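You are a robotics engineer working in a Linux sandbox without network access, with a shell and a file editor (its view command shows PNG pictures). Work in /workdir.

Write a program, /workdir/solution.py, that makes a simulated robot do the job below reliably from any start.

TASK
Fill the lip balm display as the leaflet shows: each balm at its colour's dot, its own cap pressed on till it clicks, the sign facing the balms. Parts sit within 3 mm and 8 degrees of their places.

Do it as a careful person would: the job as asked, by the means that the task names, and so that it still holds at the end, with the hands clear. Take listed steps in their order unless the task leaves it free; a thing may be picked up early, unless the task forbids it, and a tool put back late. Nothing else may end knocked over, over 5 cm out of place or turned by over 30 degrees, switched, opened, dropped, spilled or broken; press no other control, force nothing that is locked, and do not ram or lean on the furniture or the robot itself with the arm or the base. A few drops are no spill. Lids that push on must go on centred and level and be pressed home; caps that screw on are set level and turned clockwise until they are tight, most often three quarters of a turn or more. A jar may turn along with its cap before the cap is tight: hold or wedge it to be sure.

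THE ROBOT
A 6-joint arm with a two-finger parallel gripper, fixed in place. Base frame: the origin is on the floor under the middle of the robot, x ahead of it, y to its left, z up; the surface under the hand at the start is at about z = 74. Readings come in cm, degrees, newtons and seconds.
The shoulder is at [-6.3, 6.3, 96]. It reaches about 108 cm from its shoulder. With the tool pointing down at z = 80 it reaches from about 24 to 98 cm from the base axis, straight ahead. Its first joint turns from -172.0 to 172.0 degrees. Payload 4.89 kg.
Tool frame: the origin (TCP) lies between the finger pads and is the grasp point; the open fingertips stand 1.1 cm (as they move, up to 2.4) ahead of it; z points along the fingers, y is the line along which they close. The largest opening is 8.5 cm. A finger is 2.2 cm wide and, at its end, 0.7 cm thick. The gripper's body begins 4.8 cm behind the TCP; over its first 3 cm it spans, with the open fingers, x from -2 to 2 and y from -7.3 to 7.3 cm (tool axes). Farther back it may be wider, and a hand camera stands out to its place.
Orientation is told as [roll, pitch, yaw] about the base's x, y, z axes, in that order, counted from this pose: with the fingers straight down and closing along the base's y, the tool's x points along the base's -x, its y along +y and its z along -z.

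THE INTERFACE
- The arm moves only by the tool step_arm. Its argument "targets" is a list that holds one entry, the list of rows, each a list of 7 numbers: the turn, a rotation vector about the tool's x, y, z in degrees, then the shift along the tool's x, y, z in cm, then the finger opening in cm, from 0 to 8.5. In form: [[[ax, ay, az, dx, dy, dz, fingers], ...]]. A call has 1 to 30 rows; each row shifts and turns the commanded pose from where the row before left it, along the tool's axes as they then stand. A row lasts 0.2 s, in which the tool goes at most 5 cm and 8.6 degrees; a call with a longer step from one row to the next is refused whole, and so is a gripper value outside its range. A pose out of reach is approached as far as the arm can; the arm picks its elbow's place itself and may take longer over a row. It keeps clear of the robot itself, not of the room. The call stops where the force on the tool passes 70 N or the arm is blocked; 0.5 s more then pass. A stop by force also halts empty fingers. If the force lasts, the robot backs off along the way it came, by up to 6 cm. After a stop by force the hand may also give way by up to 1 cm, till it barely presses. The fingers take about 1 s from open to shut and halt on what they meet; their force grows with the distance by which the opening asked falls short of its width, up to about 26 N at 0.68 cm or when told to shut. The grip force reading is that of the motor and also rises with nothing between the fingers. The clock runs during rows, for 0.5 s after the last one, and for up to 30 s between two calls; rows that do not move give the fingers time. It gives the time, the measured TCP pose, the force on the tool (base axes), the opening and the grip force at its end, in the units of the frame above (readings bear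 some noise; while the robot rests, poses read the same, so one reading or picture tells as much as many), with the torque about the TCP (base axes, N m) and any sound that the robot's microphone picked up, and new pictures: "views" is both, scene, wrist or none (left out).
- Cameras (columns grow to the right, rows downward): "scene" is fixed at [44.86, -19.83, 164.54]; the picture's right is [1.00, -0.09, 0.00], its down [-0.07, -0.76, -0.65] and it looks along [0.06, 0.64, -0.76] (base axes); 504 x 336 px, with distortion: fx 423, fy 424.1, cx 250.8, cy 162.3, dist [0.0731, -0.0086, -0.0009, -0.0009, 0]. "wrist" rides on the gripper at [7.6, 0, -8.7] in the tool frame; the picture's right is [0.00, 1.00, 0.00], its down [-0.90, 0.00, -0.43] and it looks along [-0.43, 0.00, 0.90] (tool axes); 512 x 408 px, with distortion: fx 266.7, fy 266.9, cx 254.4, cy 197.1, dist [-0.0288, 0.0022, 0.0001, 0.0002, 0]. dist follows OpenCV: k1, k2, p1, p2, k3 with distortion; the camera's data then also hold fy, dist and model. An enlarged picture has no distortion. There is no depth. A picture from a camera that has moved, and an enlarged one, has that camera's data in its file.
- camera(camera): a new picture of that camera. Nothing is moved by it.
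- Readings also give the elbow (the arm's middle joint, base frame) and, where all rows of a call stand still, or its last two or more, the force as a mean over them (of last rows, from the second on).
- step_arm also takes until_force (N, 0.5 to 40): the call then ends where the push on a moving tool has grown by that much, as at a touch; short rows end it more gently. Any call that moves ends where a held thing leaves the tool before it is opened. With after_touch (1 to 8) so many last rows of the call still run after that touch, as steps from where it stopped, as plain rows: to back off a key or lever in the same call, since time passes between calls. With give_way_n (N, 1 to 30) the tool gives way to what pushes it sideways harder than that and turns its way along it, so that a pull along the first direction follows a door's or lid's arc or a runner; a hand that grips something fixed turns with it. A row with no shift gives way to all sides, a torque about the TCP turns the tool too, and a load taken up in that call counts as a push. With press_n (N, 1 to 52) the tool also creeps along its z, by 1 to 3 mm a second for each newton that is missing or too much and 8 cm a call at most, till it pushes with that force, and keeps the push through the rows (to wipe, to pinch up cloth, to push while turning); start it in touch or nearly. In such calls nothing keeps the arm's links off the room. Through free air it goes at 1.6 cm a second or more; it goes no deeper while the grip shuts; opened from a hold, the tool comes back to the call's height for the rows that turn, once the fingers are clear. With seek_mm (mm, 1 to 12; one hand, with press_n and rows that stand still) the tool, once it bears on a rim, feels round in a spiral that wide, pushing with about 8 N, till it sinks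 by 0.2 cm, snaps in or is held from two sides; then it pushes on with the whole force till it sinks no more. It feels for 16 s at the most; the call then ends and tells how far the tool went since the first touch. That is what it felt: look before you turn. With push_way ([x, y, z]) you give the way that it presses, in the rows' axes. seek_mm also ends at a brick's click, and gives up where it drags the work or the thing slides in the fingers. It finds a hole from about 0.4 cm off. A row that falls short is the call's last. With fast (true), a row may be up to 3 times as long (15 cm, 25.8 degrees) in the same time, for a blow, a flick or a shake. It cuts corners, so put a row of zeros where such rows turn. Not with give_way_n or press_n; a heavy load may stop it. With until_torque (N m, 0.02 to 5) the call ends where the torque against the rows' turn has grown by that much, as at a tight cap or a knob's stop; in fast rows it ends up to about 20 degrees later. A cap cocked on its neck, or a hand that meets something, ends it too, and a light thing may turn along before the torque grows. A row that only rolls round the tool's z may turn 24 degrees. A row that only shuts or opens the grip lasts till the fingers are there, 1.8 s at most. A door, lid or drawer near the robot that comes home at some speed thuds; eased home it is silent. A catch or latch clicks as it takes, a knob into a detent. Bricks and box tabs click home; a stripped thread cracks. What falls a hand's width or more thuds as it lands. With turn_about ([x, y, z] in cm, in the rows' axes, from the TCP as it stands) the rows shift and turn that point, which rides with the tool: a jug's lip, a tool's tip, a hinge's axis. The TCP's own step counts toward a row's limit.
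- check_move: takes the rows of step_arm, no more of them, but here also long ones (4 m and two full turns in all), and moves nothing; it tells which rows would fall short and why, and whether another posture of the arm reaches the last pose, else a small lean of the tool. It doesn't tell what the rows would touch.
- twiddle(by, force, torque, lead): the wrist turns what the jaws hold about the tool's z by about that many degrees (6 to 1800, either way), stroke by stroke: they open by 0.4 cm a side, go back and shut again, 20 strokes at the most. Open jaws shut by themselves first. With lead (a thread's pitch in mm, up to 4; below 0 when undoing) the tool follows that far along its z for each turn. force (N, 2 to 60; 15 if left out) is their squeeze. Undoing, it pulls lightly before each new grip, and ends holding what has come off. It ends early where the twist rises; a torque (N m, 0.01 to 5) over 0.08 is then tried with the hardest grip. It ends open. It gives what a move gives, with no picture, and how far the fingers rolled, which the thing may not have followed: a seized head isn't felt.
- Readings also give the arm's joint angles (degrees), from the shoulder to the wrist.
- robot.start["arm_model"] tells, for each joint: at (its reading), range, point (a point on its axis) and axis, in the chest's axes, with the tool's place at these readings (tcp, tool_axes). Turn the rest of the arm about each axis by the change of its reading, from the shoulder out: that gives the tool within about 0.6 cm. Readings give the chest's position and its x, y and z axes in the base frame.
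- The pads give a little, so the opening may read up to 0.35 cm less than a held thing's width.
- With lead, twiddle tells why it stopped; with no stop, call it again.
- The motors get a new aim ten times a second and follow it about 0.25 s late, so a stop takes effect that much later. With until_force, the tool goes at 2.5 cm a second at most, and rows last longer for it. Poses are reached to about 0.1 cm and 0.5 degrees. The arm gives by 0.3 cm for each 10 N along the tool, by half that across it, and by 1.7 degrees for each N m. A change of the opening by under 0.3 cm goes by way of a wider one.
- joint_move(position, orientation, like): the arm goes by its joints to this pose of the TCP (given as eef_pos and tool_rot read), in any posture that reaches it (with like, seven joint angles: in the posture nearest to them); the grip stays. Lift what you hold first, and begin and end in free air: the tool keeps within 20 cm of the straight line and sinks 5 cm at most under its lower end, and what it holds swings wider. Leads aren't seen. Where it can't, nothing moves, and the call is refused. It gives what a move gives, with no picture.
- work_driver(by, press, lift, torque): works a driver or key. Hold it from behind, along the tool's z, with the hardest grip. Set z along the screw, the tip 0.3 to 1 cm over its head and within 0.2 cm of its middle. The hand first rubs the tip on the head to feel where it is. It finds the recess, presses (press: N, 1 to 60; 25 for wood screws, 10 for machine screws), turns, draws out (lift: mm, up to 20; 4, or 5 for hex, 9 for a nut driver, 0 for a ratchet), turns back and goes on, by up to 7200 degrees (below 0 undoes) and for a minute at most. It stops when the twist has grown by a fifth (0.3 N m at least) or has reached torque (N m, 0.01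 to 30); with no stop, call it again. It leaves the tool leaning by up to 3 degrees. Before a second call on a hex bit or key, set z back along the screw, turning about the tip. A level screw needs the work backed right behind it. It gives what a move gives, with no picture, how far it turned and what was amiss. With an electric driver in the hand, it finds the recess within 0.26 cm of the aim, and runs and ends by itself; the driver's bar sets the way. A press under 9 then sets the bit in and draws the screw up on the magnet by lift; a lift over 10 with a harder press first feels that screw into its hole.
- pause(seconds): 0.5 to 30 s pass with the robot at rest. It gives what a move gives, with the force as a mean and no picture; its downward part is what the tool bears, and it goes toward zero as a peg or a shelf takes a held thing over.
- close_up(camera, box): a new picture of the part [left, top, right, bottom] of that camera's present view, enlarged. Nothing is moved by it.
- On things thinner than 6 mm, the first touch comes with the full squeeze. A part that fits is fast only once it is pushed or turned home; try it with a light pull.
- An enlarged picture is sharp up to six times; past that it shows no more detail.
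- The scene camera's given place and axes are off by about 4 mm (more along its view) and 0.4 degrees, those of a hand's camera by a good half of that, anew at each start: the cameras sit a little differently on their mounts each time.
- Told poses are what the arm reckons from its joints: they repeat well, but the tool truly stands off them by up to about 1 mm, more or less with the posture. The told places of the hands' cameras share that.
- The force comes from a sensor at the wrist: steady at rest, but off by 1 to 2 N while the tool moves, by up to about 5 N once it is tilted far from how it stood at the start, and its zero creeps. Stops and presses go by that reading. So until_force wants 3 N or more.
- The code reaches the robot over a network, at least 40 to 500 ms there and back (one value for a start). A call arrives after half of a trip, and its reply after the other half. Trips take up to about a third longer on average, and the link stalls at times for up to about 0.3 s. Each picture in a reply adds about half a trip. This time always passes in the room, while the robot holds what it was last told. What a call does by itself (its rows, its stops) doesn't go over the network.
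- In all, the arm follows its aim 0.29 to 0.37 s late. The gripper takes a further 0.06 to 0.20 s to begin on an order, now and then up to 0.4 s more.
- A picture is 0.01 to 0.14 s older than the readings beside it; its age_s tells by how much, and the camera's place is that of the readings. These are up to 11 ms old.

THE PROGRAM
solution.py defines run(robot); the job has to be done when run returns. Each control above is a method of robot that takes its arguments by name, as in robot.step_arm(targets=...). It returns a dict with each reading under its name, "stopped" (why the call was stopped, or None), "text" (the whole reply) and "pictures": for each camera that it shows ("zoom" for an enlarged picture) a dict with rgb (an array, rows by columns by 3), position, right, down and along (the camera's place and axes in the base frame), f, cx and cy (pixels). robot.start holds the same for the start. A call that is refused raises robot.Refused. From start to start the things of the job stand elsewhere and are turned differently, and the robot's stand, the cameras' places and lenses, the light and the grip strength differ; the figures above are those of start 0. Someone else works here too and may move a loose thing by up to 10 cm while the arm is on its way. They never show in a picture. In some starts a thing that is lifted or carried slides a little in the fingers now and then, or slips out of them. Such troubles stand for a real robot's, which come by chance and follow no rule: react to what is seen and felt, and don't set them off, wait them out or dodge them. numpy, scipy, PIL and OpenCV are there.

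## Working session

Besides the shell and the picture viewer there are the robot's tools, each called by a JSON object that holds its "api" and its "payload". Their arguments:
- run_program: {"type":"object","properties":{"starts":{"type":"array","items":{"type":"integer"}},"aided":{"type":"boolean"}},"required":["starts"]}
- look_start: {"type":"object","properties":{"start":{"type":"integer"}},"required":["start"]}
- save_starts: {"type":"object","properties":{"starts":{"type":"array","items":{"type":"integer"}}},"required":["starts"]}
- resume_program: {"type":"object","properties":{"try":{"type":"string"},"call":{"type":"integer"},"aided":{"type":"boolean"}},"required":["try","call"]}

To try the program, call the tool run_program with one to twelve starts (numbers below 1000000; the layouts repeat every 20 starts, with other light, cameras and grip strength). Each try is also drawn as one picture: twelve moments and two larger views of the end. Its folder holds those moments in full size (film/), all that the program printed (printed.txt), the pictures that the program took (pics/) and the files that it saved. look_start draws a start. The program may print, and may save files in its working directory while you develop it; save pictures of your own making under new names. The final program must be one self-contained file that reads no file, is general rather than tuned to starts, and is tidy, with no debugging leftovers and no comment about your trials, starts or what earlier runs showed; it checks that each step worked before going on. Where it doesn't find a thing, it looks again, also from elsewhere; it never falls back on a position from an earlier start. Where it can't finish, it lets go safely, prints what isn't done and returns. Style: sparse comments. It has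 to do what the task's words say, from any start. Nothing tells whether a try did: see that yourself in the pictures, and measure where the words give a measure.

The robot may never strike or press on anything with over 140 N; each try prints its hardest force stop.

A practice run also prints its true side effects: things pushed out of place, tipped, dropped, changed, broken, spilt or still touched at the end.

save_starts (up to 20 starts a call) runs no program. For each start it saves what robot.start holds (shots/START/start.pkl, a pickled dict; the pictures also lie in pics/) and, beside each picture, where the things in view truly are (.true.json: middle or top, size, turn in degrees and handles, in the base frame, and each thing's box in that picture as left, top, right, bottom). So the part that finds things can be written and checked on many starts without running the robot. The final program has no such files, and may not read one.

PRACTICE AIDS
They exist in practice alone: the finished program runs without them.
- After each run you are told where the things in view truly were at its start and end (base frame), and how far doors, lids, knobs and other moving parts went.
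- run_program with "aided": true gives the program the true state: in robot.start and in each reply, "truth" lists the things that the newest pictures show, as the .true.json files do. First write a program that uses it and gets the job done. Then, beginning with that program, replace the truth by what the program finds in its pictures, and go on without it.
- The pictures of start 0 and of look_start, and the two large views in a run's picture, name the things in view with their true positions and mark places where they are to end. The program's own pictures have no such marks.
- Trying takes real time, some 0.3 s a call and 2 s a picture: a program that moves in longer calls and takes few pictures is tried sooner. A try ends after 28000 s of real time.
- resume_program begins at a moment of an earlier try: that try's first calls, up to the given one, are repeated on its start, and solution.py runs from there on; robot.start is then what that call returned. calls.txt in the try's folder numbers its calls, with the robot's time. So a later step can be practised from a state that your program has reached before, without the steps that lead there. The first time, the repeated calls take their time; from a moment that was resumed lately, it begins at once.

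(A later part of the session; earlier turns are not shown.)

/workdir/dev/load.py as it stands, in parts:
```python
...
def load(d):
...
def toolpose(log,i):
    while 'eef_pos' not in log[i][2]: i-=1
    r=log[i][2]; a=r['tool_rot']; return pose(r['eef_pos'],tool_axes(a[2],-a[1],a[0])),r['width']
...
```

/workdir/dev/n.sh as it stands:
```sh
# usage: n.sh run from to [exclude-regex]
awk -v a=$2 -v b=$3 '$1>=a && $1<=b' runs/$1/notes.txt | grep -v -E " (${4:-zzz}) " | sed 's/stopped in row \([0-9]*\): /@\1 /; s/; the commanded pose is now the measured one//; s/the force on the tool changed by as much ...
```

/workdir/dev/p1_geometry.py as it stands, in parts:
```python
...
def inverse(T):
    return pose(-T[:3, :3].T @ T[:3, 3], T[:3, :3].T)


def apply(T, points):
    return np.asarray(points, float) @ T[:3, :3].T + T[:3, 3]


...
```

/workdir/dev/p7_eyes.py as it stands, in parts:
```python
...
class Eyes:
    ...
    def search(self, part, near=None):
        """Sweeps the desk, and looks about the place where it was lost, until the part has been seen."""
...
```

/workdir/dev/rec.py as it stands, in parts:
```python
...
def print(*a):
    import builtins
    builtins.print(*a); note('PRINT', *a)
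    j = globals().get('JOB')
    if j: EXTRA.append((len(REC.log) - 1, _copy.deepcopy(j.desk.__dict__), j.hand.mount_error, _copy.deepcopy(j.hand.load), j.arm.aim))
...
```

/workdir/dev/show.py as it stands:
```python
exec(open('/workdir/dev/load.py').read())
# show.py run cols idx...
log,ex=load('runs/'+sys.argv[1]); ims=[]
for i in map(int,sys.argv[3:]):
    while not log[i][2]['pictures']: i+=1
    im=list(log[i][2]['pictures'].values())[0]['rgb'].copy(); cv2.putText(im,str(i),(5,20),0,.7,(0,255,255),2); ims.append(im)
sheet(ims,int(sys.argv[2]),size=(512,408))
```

```bash
cd /workdir; ls runs | tr '\n' ' '; echo; cat dev/load.py; sh dev/n.sh 012_start30 205 260 'block|ends'
```

```text
002_start3 003_start0 004_start4 005_start4 006_start11 006_start18 007_start0 007_start16 007_start17 007_start2 007_start5 007_start9 008_start0 008_start11 008_start4 009_start20 009_start21 009_start22 009_start23 009_start25 009_start26 009_start27 009_start29 009_start31 009_start34 012_start24 012_start25 012_start28 012_start30 012_start32 012_start33 012_start35 012_start36 012_start37 012_start38 
import pickle,glob,json,time,os,sys
for _f in sorted(glob.glob('/workdir/dev/p[1-9]_*.py')): exec(compile(open(_f).read(),_f,'exec'))
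def load(d):
    log,extra=pickle.load(open(f'{d}/log.pkl','rb'))
    fs=[f for f in sorted(glob.glob(f'{d}/pics/*.png'),key=lambda f:int(os.path.basename(f).split('_')[0])) if not os.path.basename(f).startswith('000')]
    k=0
    for i,(n,kw,r,dt) in enumerate(log):
        for c,p in sorted(r['pictures'].items()):
            if i==0:
                st=int(d.split('start')[-1]); f=f'/workdir/shots/{st}/pics/000_{c}.png'
                if not os.path.exists(f): f=f'{d}/pics/000_{c}.png'
            else: f=fs[k]; k+=1
            p['rgb']=cv2.imread(f)[...,::-1].copy(); p['file']=f
    return log,extra
def toolpose(log,i):
    while 'eef_pos' not in log[i][2]: i-=1
    r=log[i][2]; a=r['tool_rot']; return pose(r['eef_pos'],tool_axes(a[2],-a[1],a[0])),r['width']
def view_at(log,i,err=None):
    T,w=toolpose(log,i); return View(list(log[i][2]['pictures'].values())[0],err,placed(T,hand_solids(w)))
def truth(log):
    return {t['name']:t for t in log[0][2]['truth']}
def draw(v,solids,others=(),k=1,col=(0,255,255)):
    im=cv2.resize(v.rgb,None,fx=k,fy=k,interpolation=cv2.INTER_CUBIC)
    for paint,pts,n in visible_edges(v,solids,others):
        for q in (v.project(pts)+.5)*k-.5: cv2.circle(im,(int(round(q[0])),int(round(q[1]))),1 if k>1 else 0,col,-1) if k>1 else cv2.rectangle(im,(int(round(q[0])),int(round(q[1]))),(int(round(q[0]))+1,int(round(q[1]))),col,-1)
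    return im
def sheet(ims,cols,out='/workdir/pics/a.png',size=None):
    size=size or (max(i.shape[1] for i in ims),max(i.shape[0] for i in ims))
    ims=[cv2.resize(i,size,interpolation=cv2.INTER_AREA) for i in ims]; ims+=[np.zeros_like(ims[0])]*(-len(ims)%cols)
    cv2.imwrite(out,np.vstack([np.hstack(ims[i:i+cols]) for i in range(0,len(ims),cols)])[...,::-1])
206 t455 load 0.83 30 0.00 [-0.00 -0.05 -0.01] [0.01 0.05 -0.00]
208 t455 fitted (balm red) 0.74 0.08 [-0.06 0.03 0.02] 0.44
208 t455 line up 0.34 0.04 0.04 0.03
208 t455 INJECT [-0.35 0.05 0.00]
210 t460 feel False [-0.04 0.01 -0.03] [-0.70 -0.80 0.90]
211 t464 feel True [-0.06 -0.03 -0.83] [-0.50 -0.60 1.70]
212 t482 sought 1.37 chest axes: [[1.0, 0.0, 0.0001], [0.0, 1.0, 0.0001], [-0.0001, -0.0001, 1.0]] [0.08 -0.07 0.00]
212 t482 seated 1.37 [-0.06 -0.86 8.11] ()
213 t484 PRINT setback: the red cap does not go home
216 t487 load 0.90 39 0.00 [-0.00 0.03 -0.04] [-0.04 0.12 -0.00]
218 t487 fitted (balm red) 0.76 0.08 [-0.03 0.01 0.02] 1.07
218 t487 line up 1.39 -0.00 0.12 -0.33
218 t487 INJECT [-0.27 -0.22 0.00]
220 t492 feel False [0.05 0.06 0.29] [-0.60 -0.70 0.30]
221 t496 feel True [0.07 0.01 -0.53] [-1.00 -0.90 2.00]
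222 t514 sought 1.07 chest axes: [[1.0, 0.0, 0.0001], [0.0, 1.0, 0.0001], [-0.0001, -0.0001, 1.0]] [0.08 -0.02 0.00]
223 t520 feel True [0.13 -0.02 -0.93] [-2.00 -1.20 3.80]
224 t524 feel False [-0.03 0.02 -1.08] [-3.50 -1.20 22.80]
224 t524 seated -0.49 [-3.50 -1.20 22.80] ()
225 t526 PRINT setback: the red cap does not go home
229 t535 rest [30.00 7.32 0.00]
230 t537 feel False [0.07 0.00 -0.05] [-0.60 -0.90 0.30]
231 t542 feel True [0.04 0.00 -0.64] [-0.50 -0.40 0.10]
235 t549 grasp (cap orange) [15.00 -0.00 0.00] 3.30
240 t558 examined (cap orange) True False [68.32 17.69 75.04] [-0.00 0.00 1.00]
243 t568 feel False [-0.01 -0.00 0.01] [-0.30 -0.20 0.60]
244 t570 gripped 1.71 [-0.35 -0.19 0.41]
245 t570 load 0.89 28 0.00 [-0.01 0.08 0.01] [-0.03 0.11 0.00]
250 t580 load 0.93 28 0.00 [0.00 0.00 -0.02] [-0.01 0.13 0.00]
252 t580 fitted (balm orange) 0.70 0.04 [-0.01 0.00 0.03] 0.28
252 t580 line up 0.44 0.05 0.01 -0.03
252 t580 INJECT [-0.38 -0.02 0.00]
254 t585 feel False [0.00 -0.02 -0.07] [-0.50 -0.70 0.40]
255 t589 feel True [-0.08 -0.08 -0.87] [-0.30 -0.90 2.20]
256 t607 sought 1.41 chest axes: [[1.0, 0.0, 0.0001], [0.0, 1.0, 0.0001], [-0.0001, -0.0001, 1.0]] [0.02 -0.05 -0.00]
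256 t607 seated 1.41 [-0.16 -0.71 7.87] ()
257 t609 PRINT setback: the orange cap does not go home
260 t612 load 0.85 40 0.00 [0.01 0.03 -0.10] [-0.04 0.32 0.00]
```

```bash
cd /workdir && for d in runs/0{07,08,09,10,11,12}_*; do [ -f $d/notes.txt ] && echo "$d: $(awk '/ gripped /{n++} /INJECT drop/{inj=1} /PRINT setback/{ if(!inj && ($0 ~ /slipped|held thing/)) printf "#%d %s | ", n, substr($0,1,60); inj=0}' $d/notes.txt)"; done
```

```text
runs/008_start0: 
runs/008_start11: 
runs/008_start4: 
runs/009_start20: #11 268 t495 PRINT setback: stopped in row 1: the held thing lef | 
runs/009_start21: 
runs/009_start22: 
runs/009_start23: 
runs/009_start25: 
runs/009_start26: #5 126 t278 PRINT setback: stopped in row 7: the held thing lef | 
runs/009_start27: 
runs/009_start29: #13 316 t615 PRINT setback: stopped in row 13: the held thing le | 
runs/009_start31: 
runs/009_start34: 
runs/012_start24: 
runs/012_start25: 
runs/012_start28: 
runs/012_start30: 
runs/012_start32: #15 383 t693 PRINT setback: stopped in row 12: the held thing le | 
runs/012_start33: 
runs/012_start35: 
runs/012_start36: 
runs/012_start37: 
runs/012_start38: #2 61 t126 PRINT setback: stopped in row 3: the held thing left | #11 264 t538 PRINT setback: stopped in row 1: the held thing lef | 
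```

```bash
cd /workdir && grep -h "seated" runs/009_start2[0-3]/notes.txt | awk '{$1="";$2="";print}' | cut -c1-90 | grep -v '()' | head -12; echo; grep -h -B2 "seated" runs/012_start30/notes.txt | cut -c1-130 | tail -n +18 | grep -v "^--" | grep -v "feel False \[-\?0.0. -\?0.0. -\?0.[01]" | head -70; python3 - <<'E'
exec(open('/workdir/dev/load.py').read())
log,ex=pickle.load(open('runs/012_start30/log.pkl','rb'))
for i in (222,223,224): print(i,log[i][2]['text'][:700],'\n')
E
```

```text
  seated 0.03 [-0.40 -0.30 3.00] (snap)
  seated 0.09 [-1.40 -0.20 2.50] (snap)
  seated -0.02 [-1.60 -1.10 6.00] (snap)
  seated -0.38 [-0.70 -0.60 4.20] (snap)
  seated 0.01 [-0.50 0.30 2.60] (snap)
  seated -0.01 [-0.70 -0.40 2.00] (snap)
  seated -0.18 [-1.90 -1.60 4.60] (snap)
  seated -0.28 [-2.30 -0.60 3.60] (snap)
  seated -0.28 [-1.30 -1.00 1.40] (snap)
  seated -0.14 [-0.30 -0.40 1.00] (snap)
  seated -0.01 [-0.30 0.20 2.20] (snap)
  seated -0.04 [-0.70 -0.10 1.50] (snap)

140 t323 feel True [-0.00 -0.00 -0.70] [2.00 2.30 1.50]
140 t323 seated -0.00 [2.00 2.30 1.50] ()
160 t360 feel False [0.07 0.22 0.09] [-0.50 -0.20 0.50]
161 t362 feel True [0.08 0.20 -0.68] [-1.00 -0.30 0.90]
161 t362 seated -0.02 [-1.00 -0.30 0.90] ()
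185 t413 sought 0.15 stopped in row 3: it sank and bears again, or is held from two sides; the commanded pose is now the measured 
186 t415 feel True [0.01 -0.00 -0.85] [-0.80 -0.60 0.70]
186 t415 seated 0.15 [-0.80 -0.60 0.70] ()
211 t464 feel True [-0.06 -0.03 -0.83] [-0.50 -0.60 1.70]
212 t482 sought 1.37 chest axes: [[1.0, 0.0, 0.0001], [0.0, 1.0, 0.0001], [-0.0001, -0.0001, 1.0]] [0.08 -0.07 0.00]
212 t482 seated 1.37 [-0.06 -0.86 8.11] ()
223 t520 feel True [0.13 -0.02 -0.93] [-2.00 -1.20 3.80]
224 t524 feel False [-0.03 0.02 -1.08] [-3.50 -1.20 22.80]
224 t524 seated -0.49 [-3.50 -1.20 22.80] ()
255 t589 feel True [-0.08 -0.08 -0.87] [-0.30 -0.90 2.20]
256 t607 sought 1.41 chest axes: [[1.0, 0.0, 0.0001], [0.0, 1.0, 0.0001], [-0.0001, -0.0001, 1.0]] [0.02 -0.05 -0.00]
256 t607 seated 1.41 [-0.16 -0.71 7.87] ()
265 t622 feel False [0.09 0.07 0.41] [-0.20 -0.80 0.30]
266 t627 feel True [0.10 0.10 -0.87] [-1.20 -2.20 2.10]
266 t627 seated -0.43 [-1.20 -2.20 2.10] (snap)
290 t670 feel True [0.01 -0.04 -0.73] [-1.00 -0.90 1.50]
291 t688 sought 1.28 chest axes: [[1.0, 0.0, 0.0001], [0.0, 1.0, 0.0001], [-0.0001, -0.0001, 1.0]] [-0.12 0.13 0.00]
291 t688 seated 1.28 [-0.78 -0.78 7.59] ()
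300 t704 feel False [0.01 0.08 0.43] [-0.40 0.00 0.10]
301 t708 feel True [-0.06 0.10 -0.90] [-0.40 -1.70 1.40]
301 t708 seated -0.40 [-0.40 -1.70 1.40] (snap)
328 t759 feel True [0.02 -0.11 -0.86] [-1.10 -0.80 1.80]
329 t777 sought 1.38 chest axes: [[1.0, 0.0, 0.0002], [0.0, 1.0, 0.0001], [-0.0002, -0.0001, 1.0]] [-0.02 -0.06 0.00]
329 t777 seated 1.38 [-0.79 -0.39 7.72] ()
338 t792 feel False [0.06 0.01 0.33] [-0.60 -0.70 0.10]
339 t797 feel True [-0.01 0.09 -0.95] [-1.20 -1.60 1.40]
339 t797 seated -0.35 [-1.20 -1.60 1.40] (snap)
364 t856 sought -0.09 stopped in row 3: it sank and bears again, or is held from two sides; the commanded pose is now the measured
365 t859 feel True [-0.03 -0.01 -1.21] [-1.00 -1.50 1.30]
365 t859 seated -0.09 [-1.00 -1.50 1.30] (snap)
389 t907 feel True [-0.16 -0.03 -1.13] [0.40 -0.60 1.40]
389 t907 seated -0.16 [0.40 -0.60 1.40] (snap)
222 t: 513.6
eef_pos: [44.82, 56.14, 84.92]
tool_rot: [-0.1, -7.3, 15.2]
force: [-0.8, -0.4, 8.7]
mean force: [-0.51, -0.64, 8.04]
wrist_torque: [0.1, -0.16, 0.01]
width: 1.71
gripper_force: 32.4
joint angles: [45.4, 33.4, 0.0, 93.7, 133.4, 93.7, 30.0]
elbow: [21.91, 17.09, 131.49]
joints allow a turn about the tool's z of: [140.0, -200.0]
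the tool went since the first touch: [0.08, -0.03, -0.02]
chest position: [-0.01, -0.03, 96.02]
chest axes: [[1.0, 0.0, 0.0001], [0.0, 1.0, 0.0001], [-0.0001, -0.0001, 1.0]] 

223 t: 519.6
eef_pos: [44.73, 56.16, 83.48]
tool_rot: [-0.4, -6.6, 14.2]
force: [-2.0, -1.2, 3.8]
wrist_torque: [0.12, 0.03, 0.01]
width: 1.68
gripper_force: 33.0
joint angles: [45.5, 34.7, 0.0, 93.6, 133.8, 93.8, 31.1]
elbow: [22.49, 17.79, 130.87]
joints allow a turn about the tool's z of: [140.0, -200.0]
chest position: [-0.01, -0.03, 96.02]
chest axes: [[1.0, 0.0, 0.0001], [0.0, 1.0, 0.0001], [-0.0001, -0.0001, 1.0]]
stopped in row 26: the force on the tool changed by as much as was asked; the commanded pose now lies on the row's line, as far along as the tool got 

224 t: 524.1
eef_pos: [44.78, 56.14, 83.36]
tool_rot: [-0.1, -7.0, 14.2]
force: [-3.5, -1.2, 22.8]
wrist_torque: [0.1, 0.12, 0.01]
width: 1.68
gripper_force: 32.6
joint angles: [45.4, 34.9, 0.0, 94.0, 134.7, 93.7, 31.0]
elbow: [22.61, 17.81, 130.91]
joints allow a turn about the tool's z of: [140.0, -200.0]
chest position: [-0.03, -0.06, 96.02]
chest axes: [[1.0, 0.0, 0.0004], [0.0, 1.0, 0.0004], [-0.0004, -0.0004, 1.0]] 
```

```bash
cd /workdir && cat > dev/drops.py <<'E'
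exec(open('/workdir/dev/load.py').read())
import re
np.set_printoptions(precision=1,suppress=True,linewidth=200)
for d in sys.argv[1:]:
    log,ex=pickle.load(open(f'runs/{d}/log.pkl','rb')); L=open(f'runs/{d}/notes.txt').read().split('\n')
    if not ex: continue
    m=ex[0][1]['mat']; part=None; inj=False
    for l in L:
        g=re.search(r'grasp \((\w+) (\w+)\)',l)
        if g: part=g.groups()
        if 'INJECT drop' in l: inj=True
        if 'setback' in l and ('held thing' in l or 'slipped' in l or 'injected' in l):
            i=int(l.split()[0]); T,_=toolpose(log,i); name={'balm':'%s lip balm','cap':'%s balm cap','sign':'header sign%.0s'}[part[0]]%part[1]
            seen=[(j,t) for j in range(i,len(log)) if log[j][2]['pictures'] for t in log[j][2].get('truth') or [] if t['name']==name][:4]
            at=apply(inverse(m),T[:3,3])
            print(d,i,'inj' if inj else 'REAL',part,'at',at,'->',[(j,apply(inverse(m),t['centre']).round(1).tolist(),t['tilt']) for j,t in seen[:1]+seen[3:]],'block',apply(inverse(m),ex[0][1]['block'][:3,3]))
            inj=False
E
python3 dev/drops.py 009_start20 009_start26 009_start29 012_start32 012_start38 012_start35 012_start36 012_start37; sed -n 1,400p runs/009_start29/notes.txt | grep -E "grasp|setback" | tail -6
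```

```text
009_start20 268 REAL ('cap', 'green') at [42.1  4.3 15. ] -> [(271, [43.4, 1.0, 0.9], 90), (277, [43.4, 1.0, 0.9], 90)] block [  6.4 -10.7   3.5]
009_start26 126 REAL ('balm', 'purple') at [-33.7   0.   10.1] -> [(129, [-33.6, -0.2, 3.8], 0), (135, [-33.6, -0.2, 3.8], 0)] block [ -7.  -16.9   3. ]
009_start29 316 REAL ('cap', 'purple') at [-0.2 -1.9 14.4] -> [(319, [17.5, -3.4, 1.6], 180), (325, [17.5, -3.4, 1.6], 180)] block [ -3.5 -11.5   3.5]
012_start32 41 inj ('balm', 'red') at [-7.1 -0.6 11. ] -> [(44, [-6.6, -0.0, 4.9], 0), (50, [-6.6, -0.0, 4.9], 0)] block [-1.6 -8.5  3.6]
012_start32 237 inj ('cap', 'orange') at [-5.4 -4.6 14.9] -> [(240, [-16.4, -15.6, 0.8], 90), (246, [-16.4, -15.6, 0.8], 90)] block [-1.6 -8.5  3.6]
012_start32 383 REAL ('cap', 'purple') at [  4.  -16.9  14.7] -> [(386, [15.0, -10.7, 0.8], 90), (392, [15.0, -10.7, 0.8], 90)] block [-1.6 -8.5  3.6]
012_start32 435 inj ('cap', 'purple') at [  2.3 -17.7  13.8] -> [(438, [2.2, -17.9, 7.7], 0), (444, [2.2, -17.9, 7.7], 0)] block [-1.6 -8.5  3.6]
012_start38 61 REAL ('balm', 'orange') at [-42.7  -9.4  14.3] -> [(64, [-44.7, -6.7, 0.7], 90), (70, [-44.7, -6.7, 0.7], 90)] block [-0.2 -0.4  3.6]
012_start38 264 REAL ('balm', 'orange') at [-4.5 -6.7 14. ] -> [(267, [-5.1, -7.1, 3.7], 0), (273, [-5.1, -7.1, 3.7], 0)] block [-0.2 -0.4  3.6]
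012_start35 40 inj ('balm', 'red') at [-11.2  -8.5  12.8] -> [(43, [-8.0, -7.4, 4.3], 90), (50, [-8.0, -7.4, 4.3], 90)] block [-1.1 -4.3  3.6]
012_start35 109 inj ('balm', 'orange') at [-6.1 -6.3 12.5] -> [(112, [-7.9, -7.0, 5.6], 33), (119, [-7.9, -7.0, 5.6], 33)] block [-1.1 -4.3  3.6]
012_start35 221 inj ('balm', 'purple') at [ 9.1 -1.9  9.8] -> [(224, [6.7, 8.3, 1.3], 90), (231, [6.7, 8.3, 1.3], 90)] block [-1.1 -4.3  3.6]
012_start35 344 inj ('cap', 'red') at [-9.9 -7.3 13.9] -> [(347, [-11.4, 1.6, 1.4], 90), (354, [-11.4, 1.6, 1.4], 90)] block [-1.1 -4.3  3.6]
012_start35 395 inj ('cap', 'yellow') at [-2.5 -6.1 12.9] -> [(398, [-1.5, -31.9, 0.8], 90), (404, [-1.5, -31.9, 0.8], 90)] block [-1.1 -4.3  3.6]
012_start35 487 inj ('cap', 'green') at [ 0.8 -5.4 15. ] -> [(490, [8.2, -8.4, 1.4], 90), (497, [8.2, -8.4, 1.4], 90)] block [-1.1 -4.3  3.6]
012_start36 37 inj ('balm', 'red') at [-21.3  -5.3  14.2] -> [(40, [-26.2, -26.0, 0.7], 90), (46, [-26.2, -26.0, 0.7], 90)] block [ -5.  -11.    3.5]
012_start36 289 inj ('cap', 'orange') at [25.1 -7.9 15. ] -> [(292, [30.3, -15.6, 0.8], 90), (298, [30.3, -15.6, 0.8], 90)] block [ -5.  -11.    3.5]
012_start36 324 inj ('cap', 'yellow') at [ 12.2 -17.9  12.1] -> [(327, [7.6, -10.1, 1.2], 157), (333, [7.6, -10.1, 1.2], 157)] block [ -5.  -11.    3.5]
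012_start36 409 inj ('cap', 'purple') at [ 17.7 -12.   14.6] -> [(412, [17.6, -12.4, 0.9], 0), (418, [17.6, -12.4, 0.9], 0)] block [ -5.  -11.    3.5]
012_start36 505 inj ('cap', 'green') at [ 14.9 -14.5  11.8] -> [(508, [15.1, -14.3, 0.9], 0), (514, [15.1, -14.3, 0.9], 0)] block [ -5.  -11.    3.5]
012_start37 88 inj ('balm', 'green') at [ -7.8 -10.8  11.7] -> [(91, [-4.8, -10.9, 6.7], 18), (100, [-4.4, -11.0, 6.6], 5)] block [ -2.2 -10.    3.5]
012_start37 125 inj ('balm', 'blue') at [-16.2  -3.6  14.2] -> [(128, [-27.2, -33.3, -73.2], 90), (134, [-27.2, -33.3, -73.2], 90)] block [ -2.2 -10.    3.5]
012_start37 216 inj ('balm', 'orange') at [-28.9 -11.8  14.1] -> [(219, [-26.8, -27.7, 0.8], 90), (225, [-26.8, -27.7, 0.8], 90)] block [ -2.2 -10.    3.5]
012_start37 286 inj ('balm', 'purple') at [-13.3 -16.3  14.1] -> [(289, [-15.9, -18.6, 0.8], 90), (295, [-15.9, -18.6, 0.8], 90)] block [ -2.2 -10.    3.5]
012_start37 591 inj ('cap', 'red') at [ 3.  -8.3 12.4] -> [(594, [3.2, -7.6, 4.7], 3), (600, [3.2, -7.6, 4.7], 3)] block [ -2.2 -10.    3.5]
012_start37 640 inj ('cap', 'orange') at [ 1.1 -9.9 11.9] -> [(643, [1.1, -9.7, 4.6], 3), (649, [1.1, -9.7, 4.6], 3)] block [ -2.2 -10.    3.5]
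012_start37 690 inj ('cap', 'yellow') at [ -0.9 -12.4  11.7] -> [(693, [-0.9, -10.3, 4.4], 87), (699, [-0.9, -10.3, 4.4], 87)] block [ -2.2 -10.    3.5]
012_start37 765 inj ('cap', 'purple') at [ -4.  -18.5  11.6] -> [(768, [4.9, -29.4, 1.0], 180), (774, [4.9, -29.4, 1.0], 180)] block [ -2.2 -10.    3.5]
330 t642 grasp (cap purple) [15.00 45.00 -0.00] 3.30
351 t689 grasp (cap red) [48.59 40.00 0.00] 3.30
370 t732 grasp (cap red) [15.00 -0.00 0.00] 3.30
399 t783 grasp (cap purple) [29.29 40.00 0.00] 3.30
418 t823 grasp (cap purple) [15.00 -0.00 0.00] 3.30
448 t876 grasp (sign None) [-45.31 0.10 -0.12] 2.00
```

```bash
cd /workdir && sh dev/n.sh 012_start36 324 368 'block|load' | head -30; echo; sh dev/n.sh 012_start35 109 135 'block|load' | head -24; python3 dev/show.py 012_start36 3 338 340 365; cp pics/a.png pics/b.png;  python3 dev/show.py 012_start35 3 119 231 236; python3 -c "
import cv2,numpy as np
cv2.imwrite('/workdir/pics/a.png',np.vstack([cv2.imread('/workdir/pics/b.png'),cv2.imread('/workdir/pics/a.png')]))"
```

```text
324 t606 PRINT setback: injected drop
333 t620 survey 4 (purple cap)
336 t629 ends ((None True))
336 t629 examined (cap yellow) True None [55.31 27.30 75.31] [-0.75 0.65 0.10]
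338 t634 ends ((None False) (0.20 True))
338 t634 examined (cap yellow) True False [55.05 27.26 75.33] [-0.40 0.91 0.14]
338 t634 grasp (cap yellow) [23.56 -0.00 0.00] 3.60
342 t643 PRINT setback: the yellow cap is not where it was
351 t657 survey 4 ()
354 t666 ends ((None True))
354 t666 examined (cap yellow) True None [55.39 27.41 75.03] [-0.68 0.73 0.11]
356 t672 ends ((None False) (0.19 True))
356 t672 examined (cap yellow) True False [55.07 27.22 75.31] [-0.38 0.92 0.13]
356 t672 grasp (cap yellow) [22.52 -0.00 0.00] 3.60
360 t680 ends ((0.98 True))
360 t680 examined (cap yellow) False True [55.02 27.06 75.06] [0.00 0.00 -1.00]
360 t680 grasp (cap yellow) [60.00 45.00 0.00] 3.30
365 t688 ends ((None True) (0.13 True))
365 t688 examined (cap yellow) True False [55.33 27.68 75.04] [-0.36 -0.93 -0.11]
365 t688 grasp (cap yellow) [69.02 45.00 0.00] 3.30
367 t690 ends ((None True) (0.35 True) (0.25 True))
367 t690 examined (cap yellow) True None [55.21 27.42 75.26] [-0.28 -0.96 0.06]
367 t690 grasp (cap yellow) [73.73 45.00 0.00] 3.30

109 t223 PRINT setback: injected drop
116 t235 survey 3 ()
119 t248 ends 1.13
119 t248 examined (balm orange) False None [40.38 55.53 78.45] [0.14 0.99 0.00]
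121 t252 PRINT setback: the orange balm is not where it was
128 t265 survey 3 ()
130 t276 ends 1.04
130 t276 examined (balm orange) False None [40.35 55.53 78.41] [0.12 0.99 0.00]
132 t281 PRINT setback: the orange balm is not where it was
133 t283 grasp (balm yellow) [60.00 -0.00 0.00] 3.20
```

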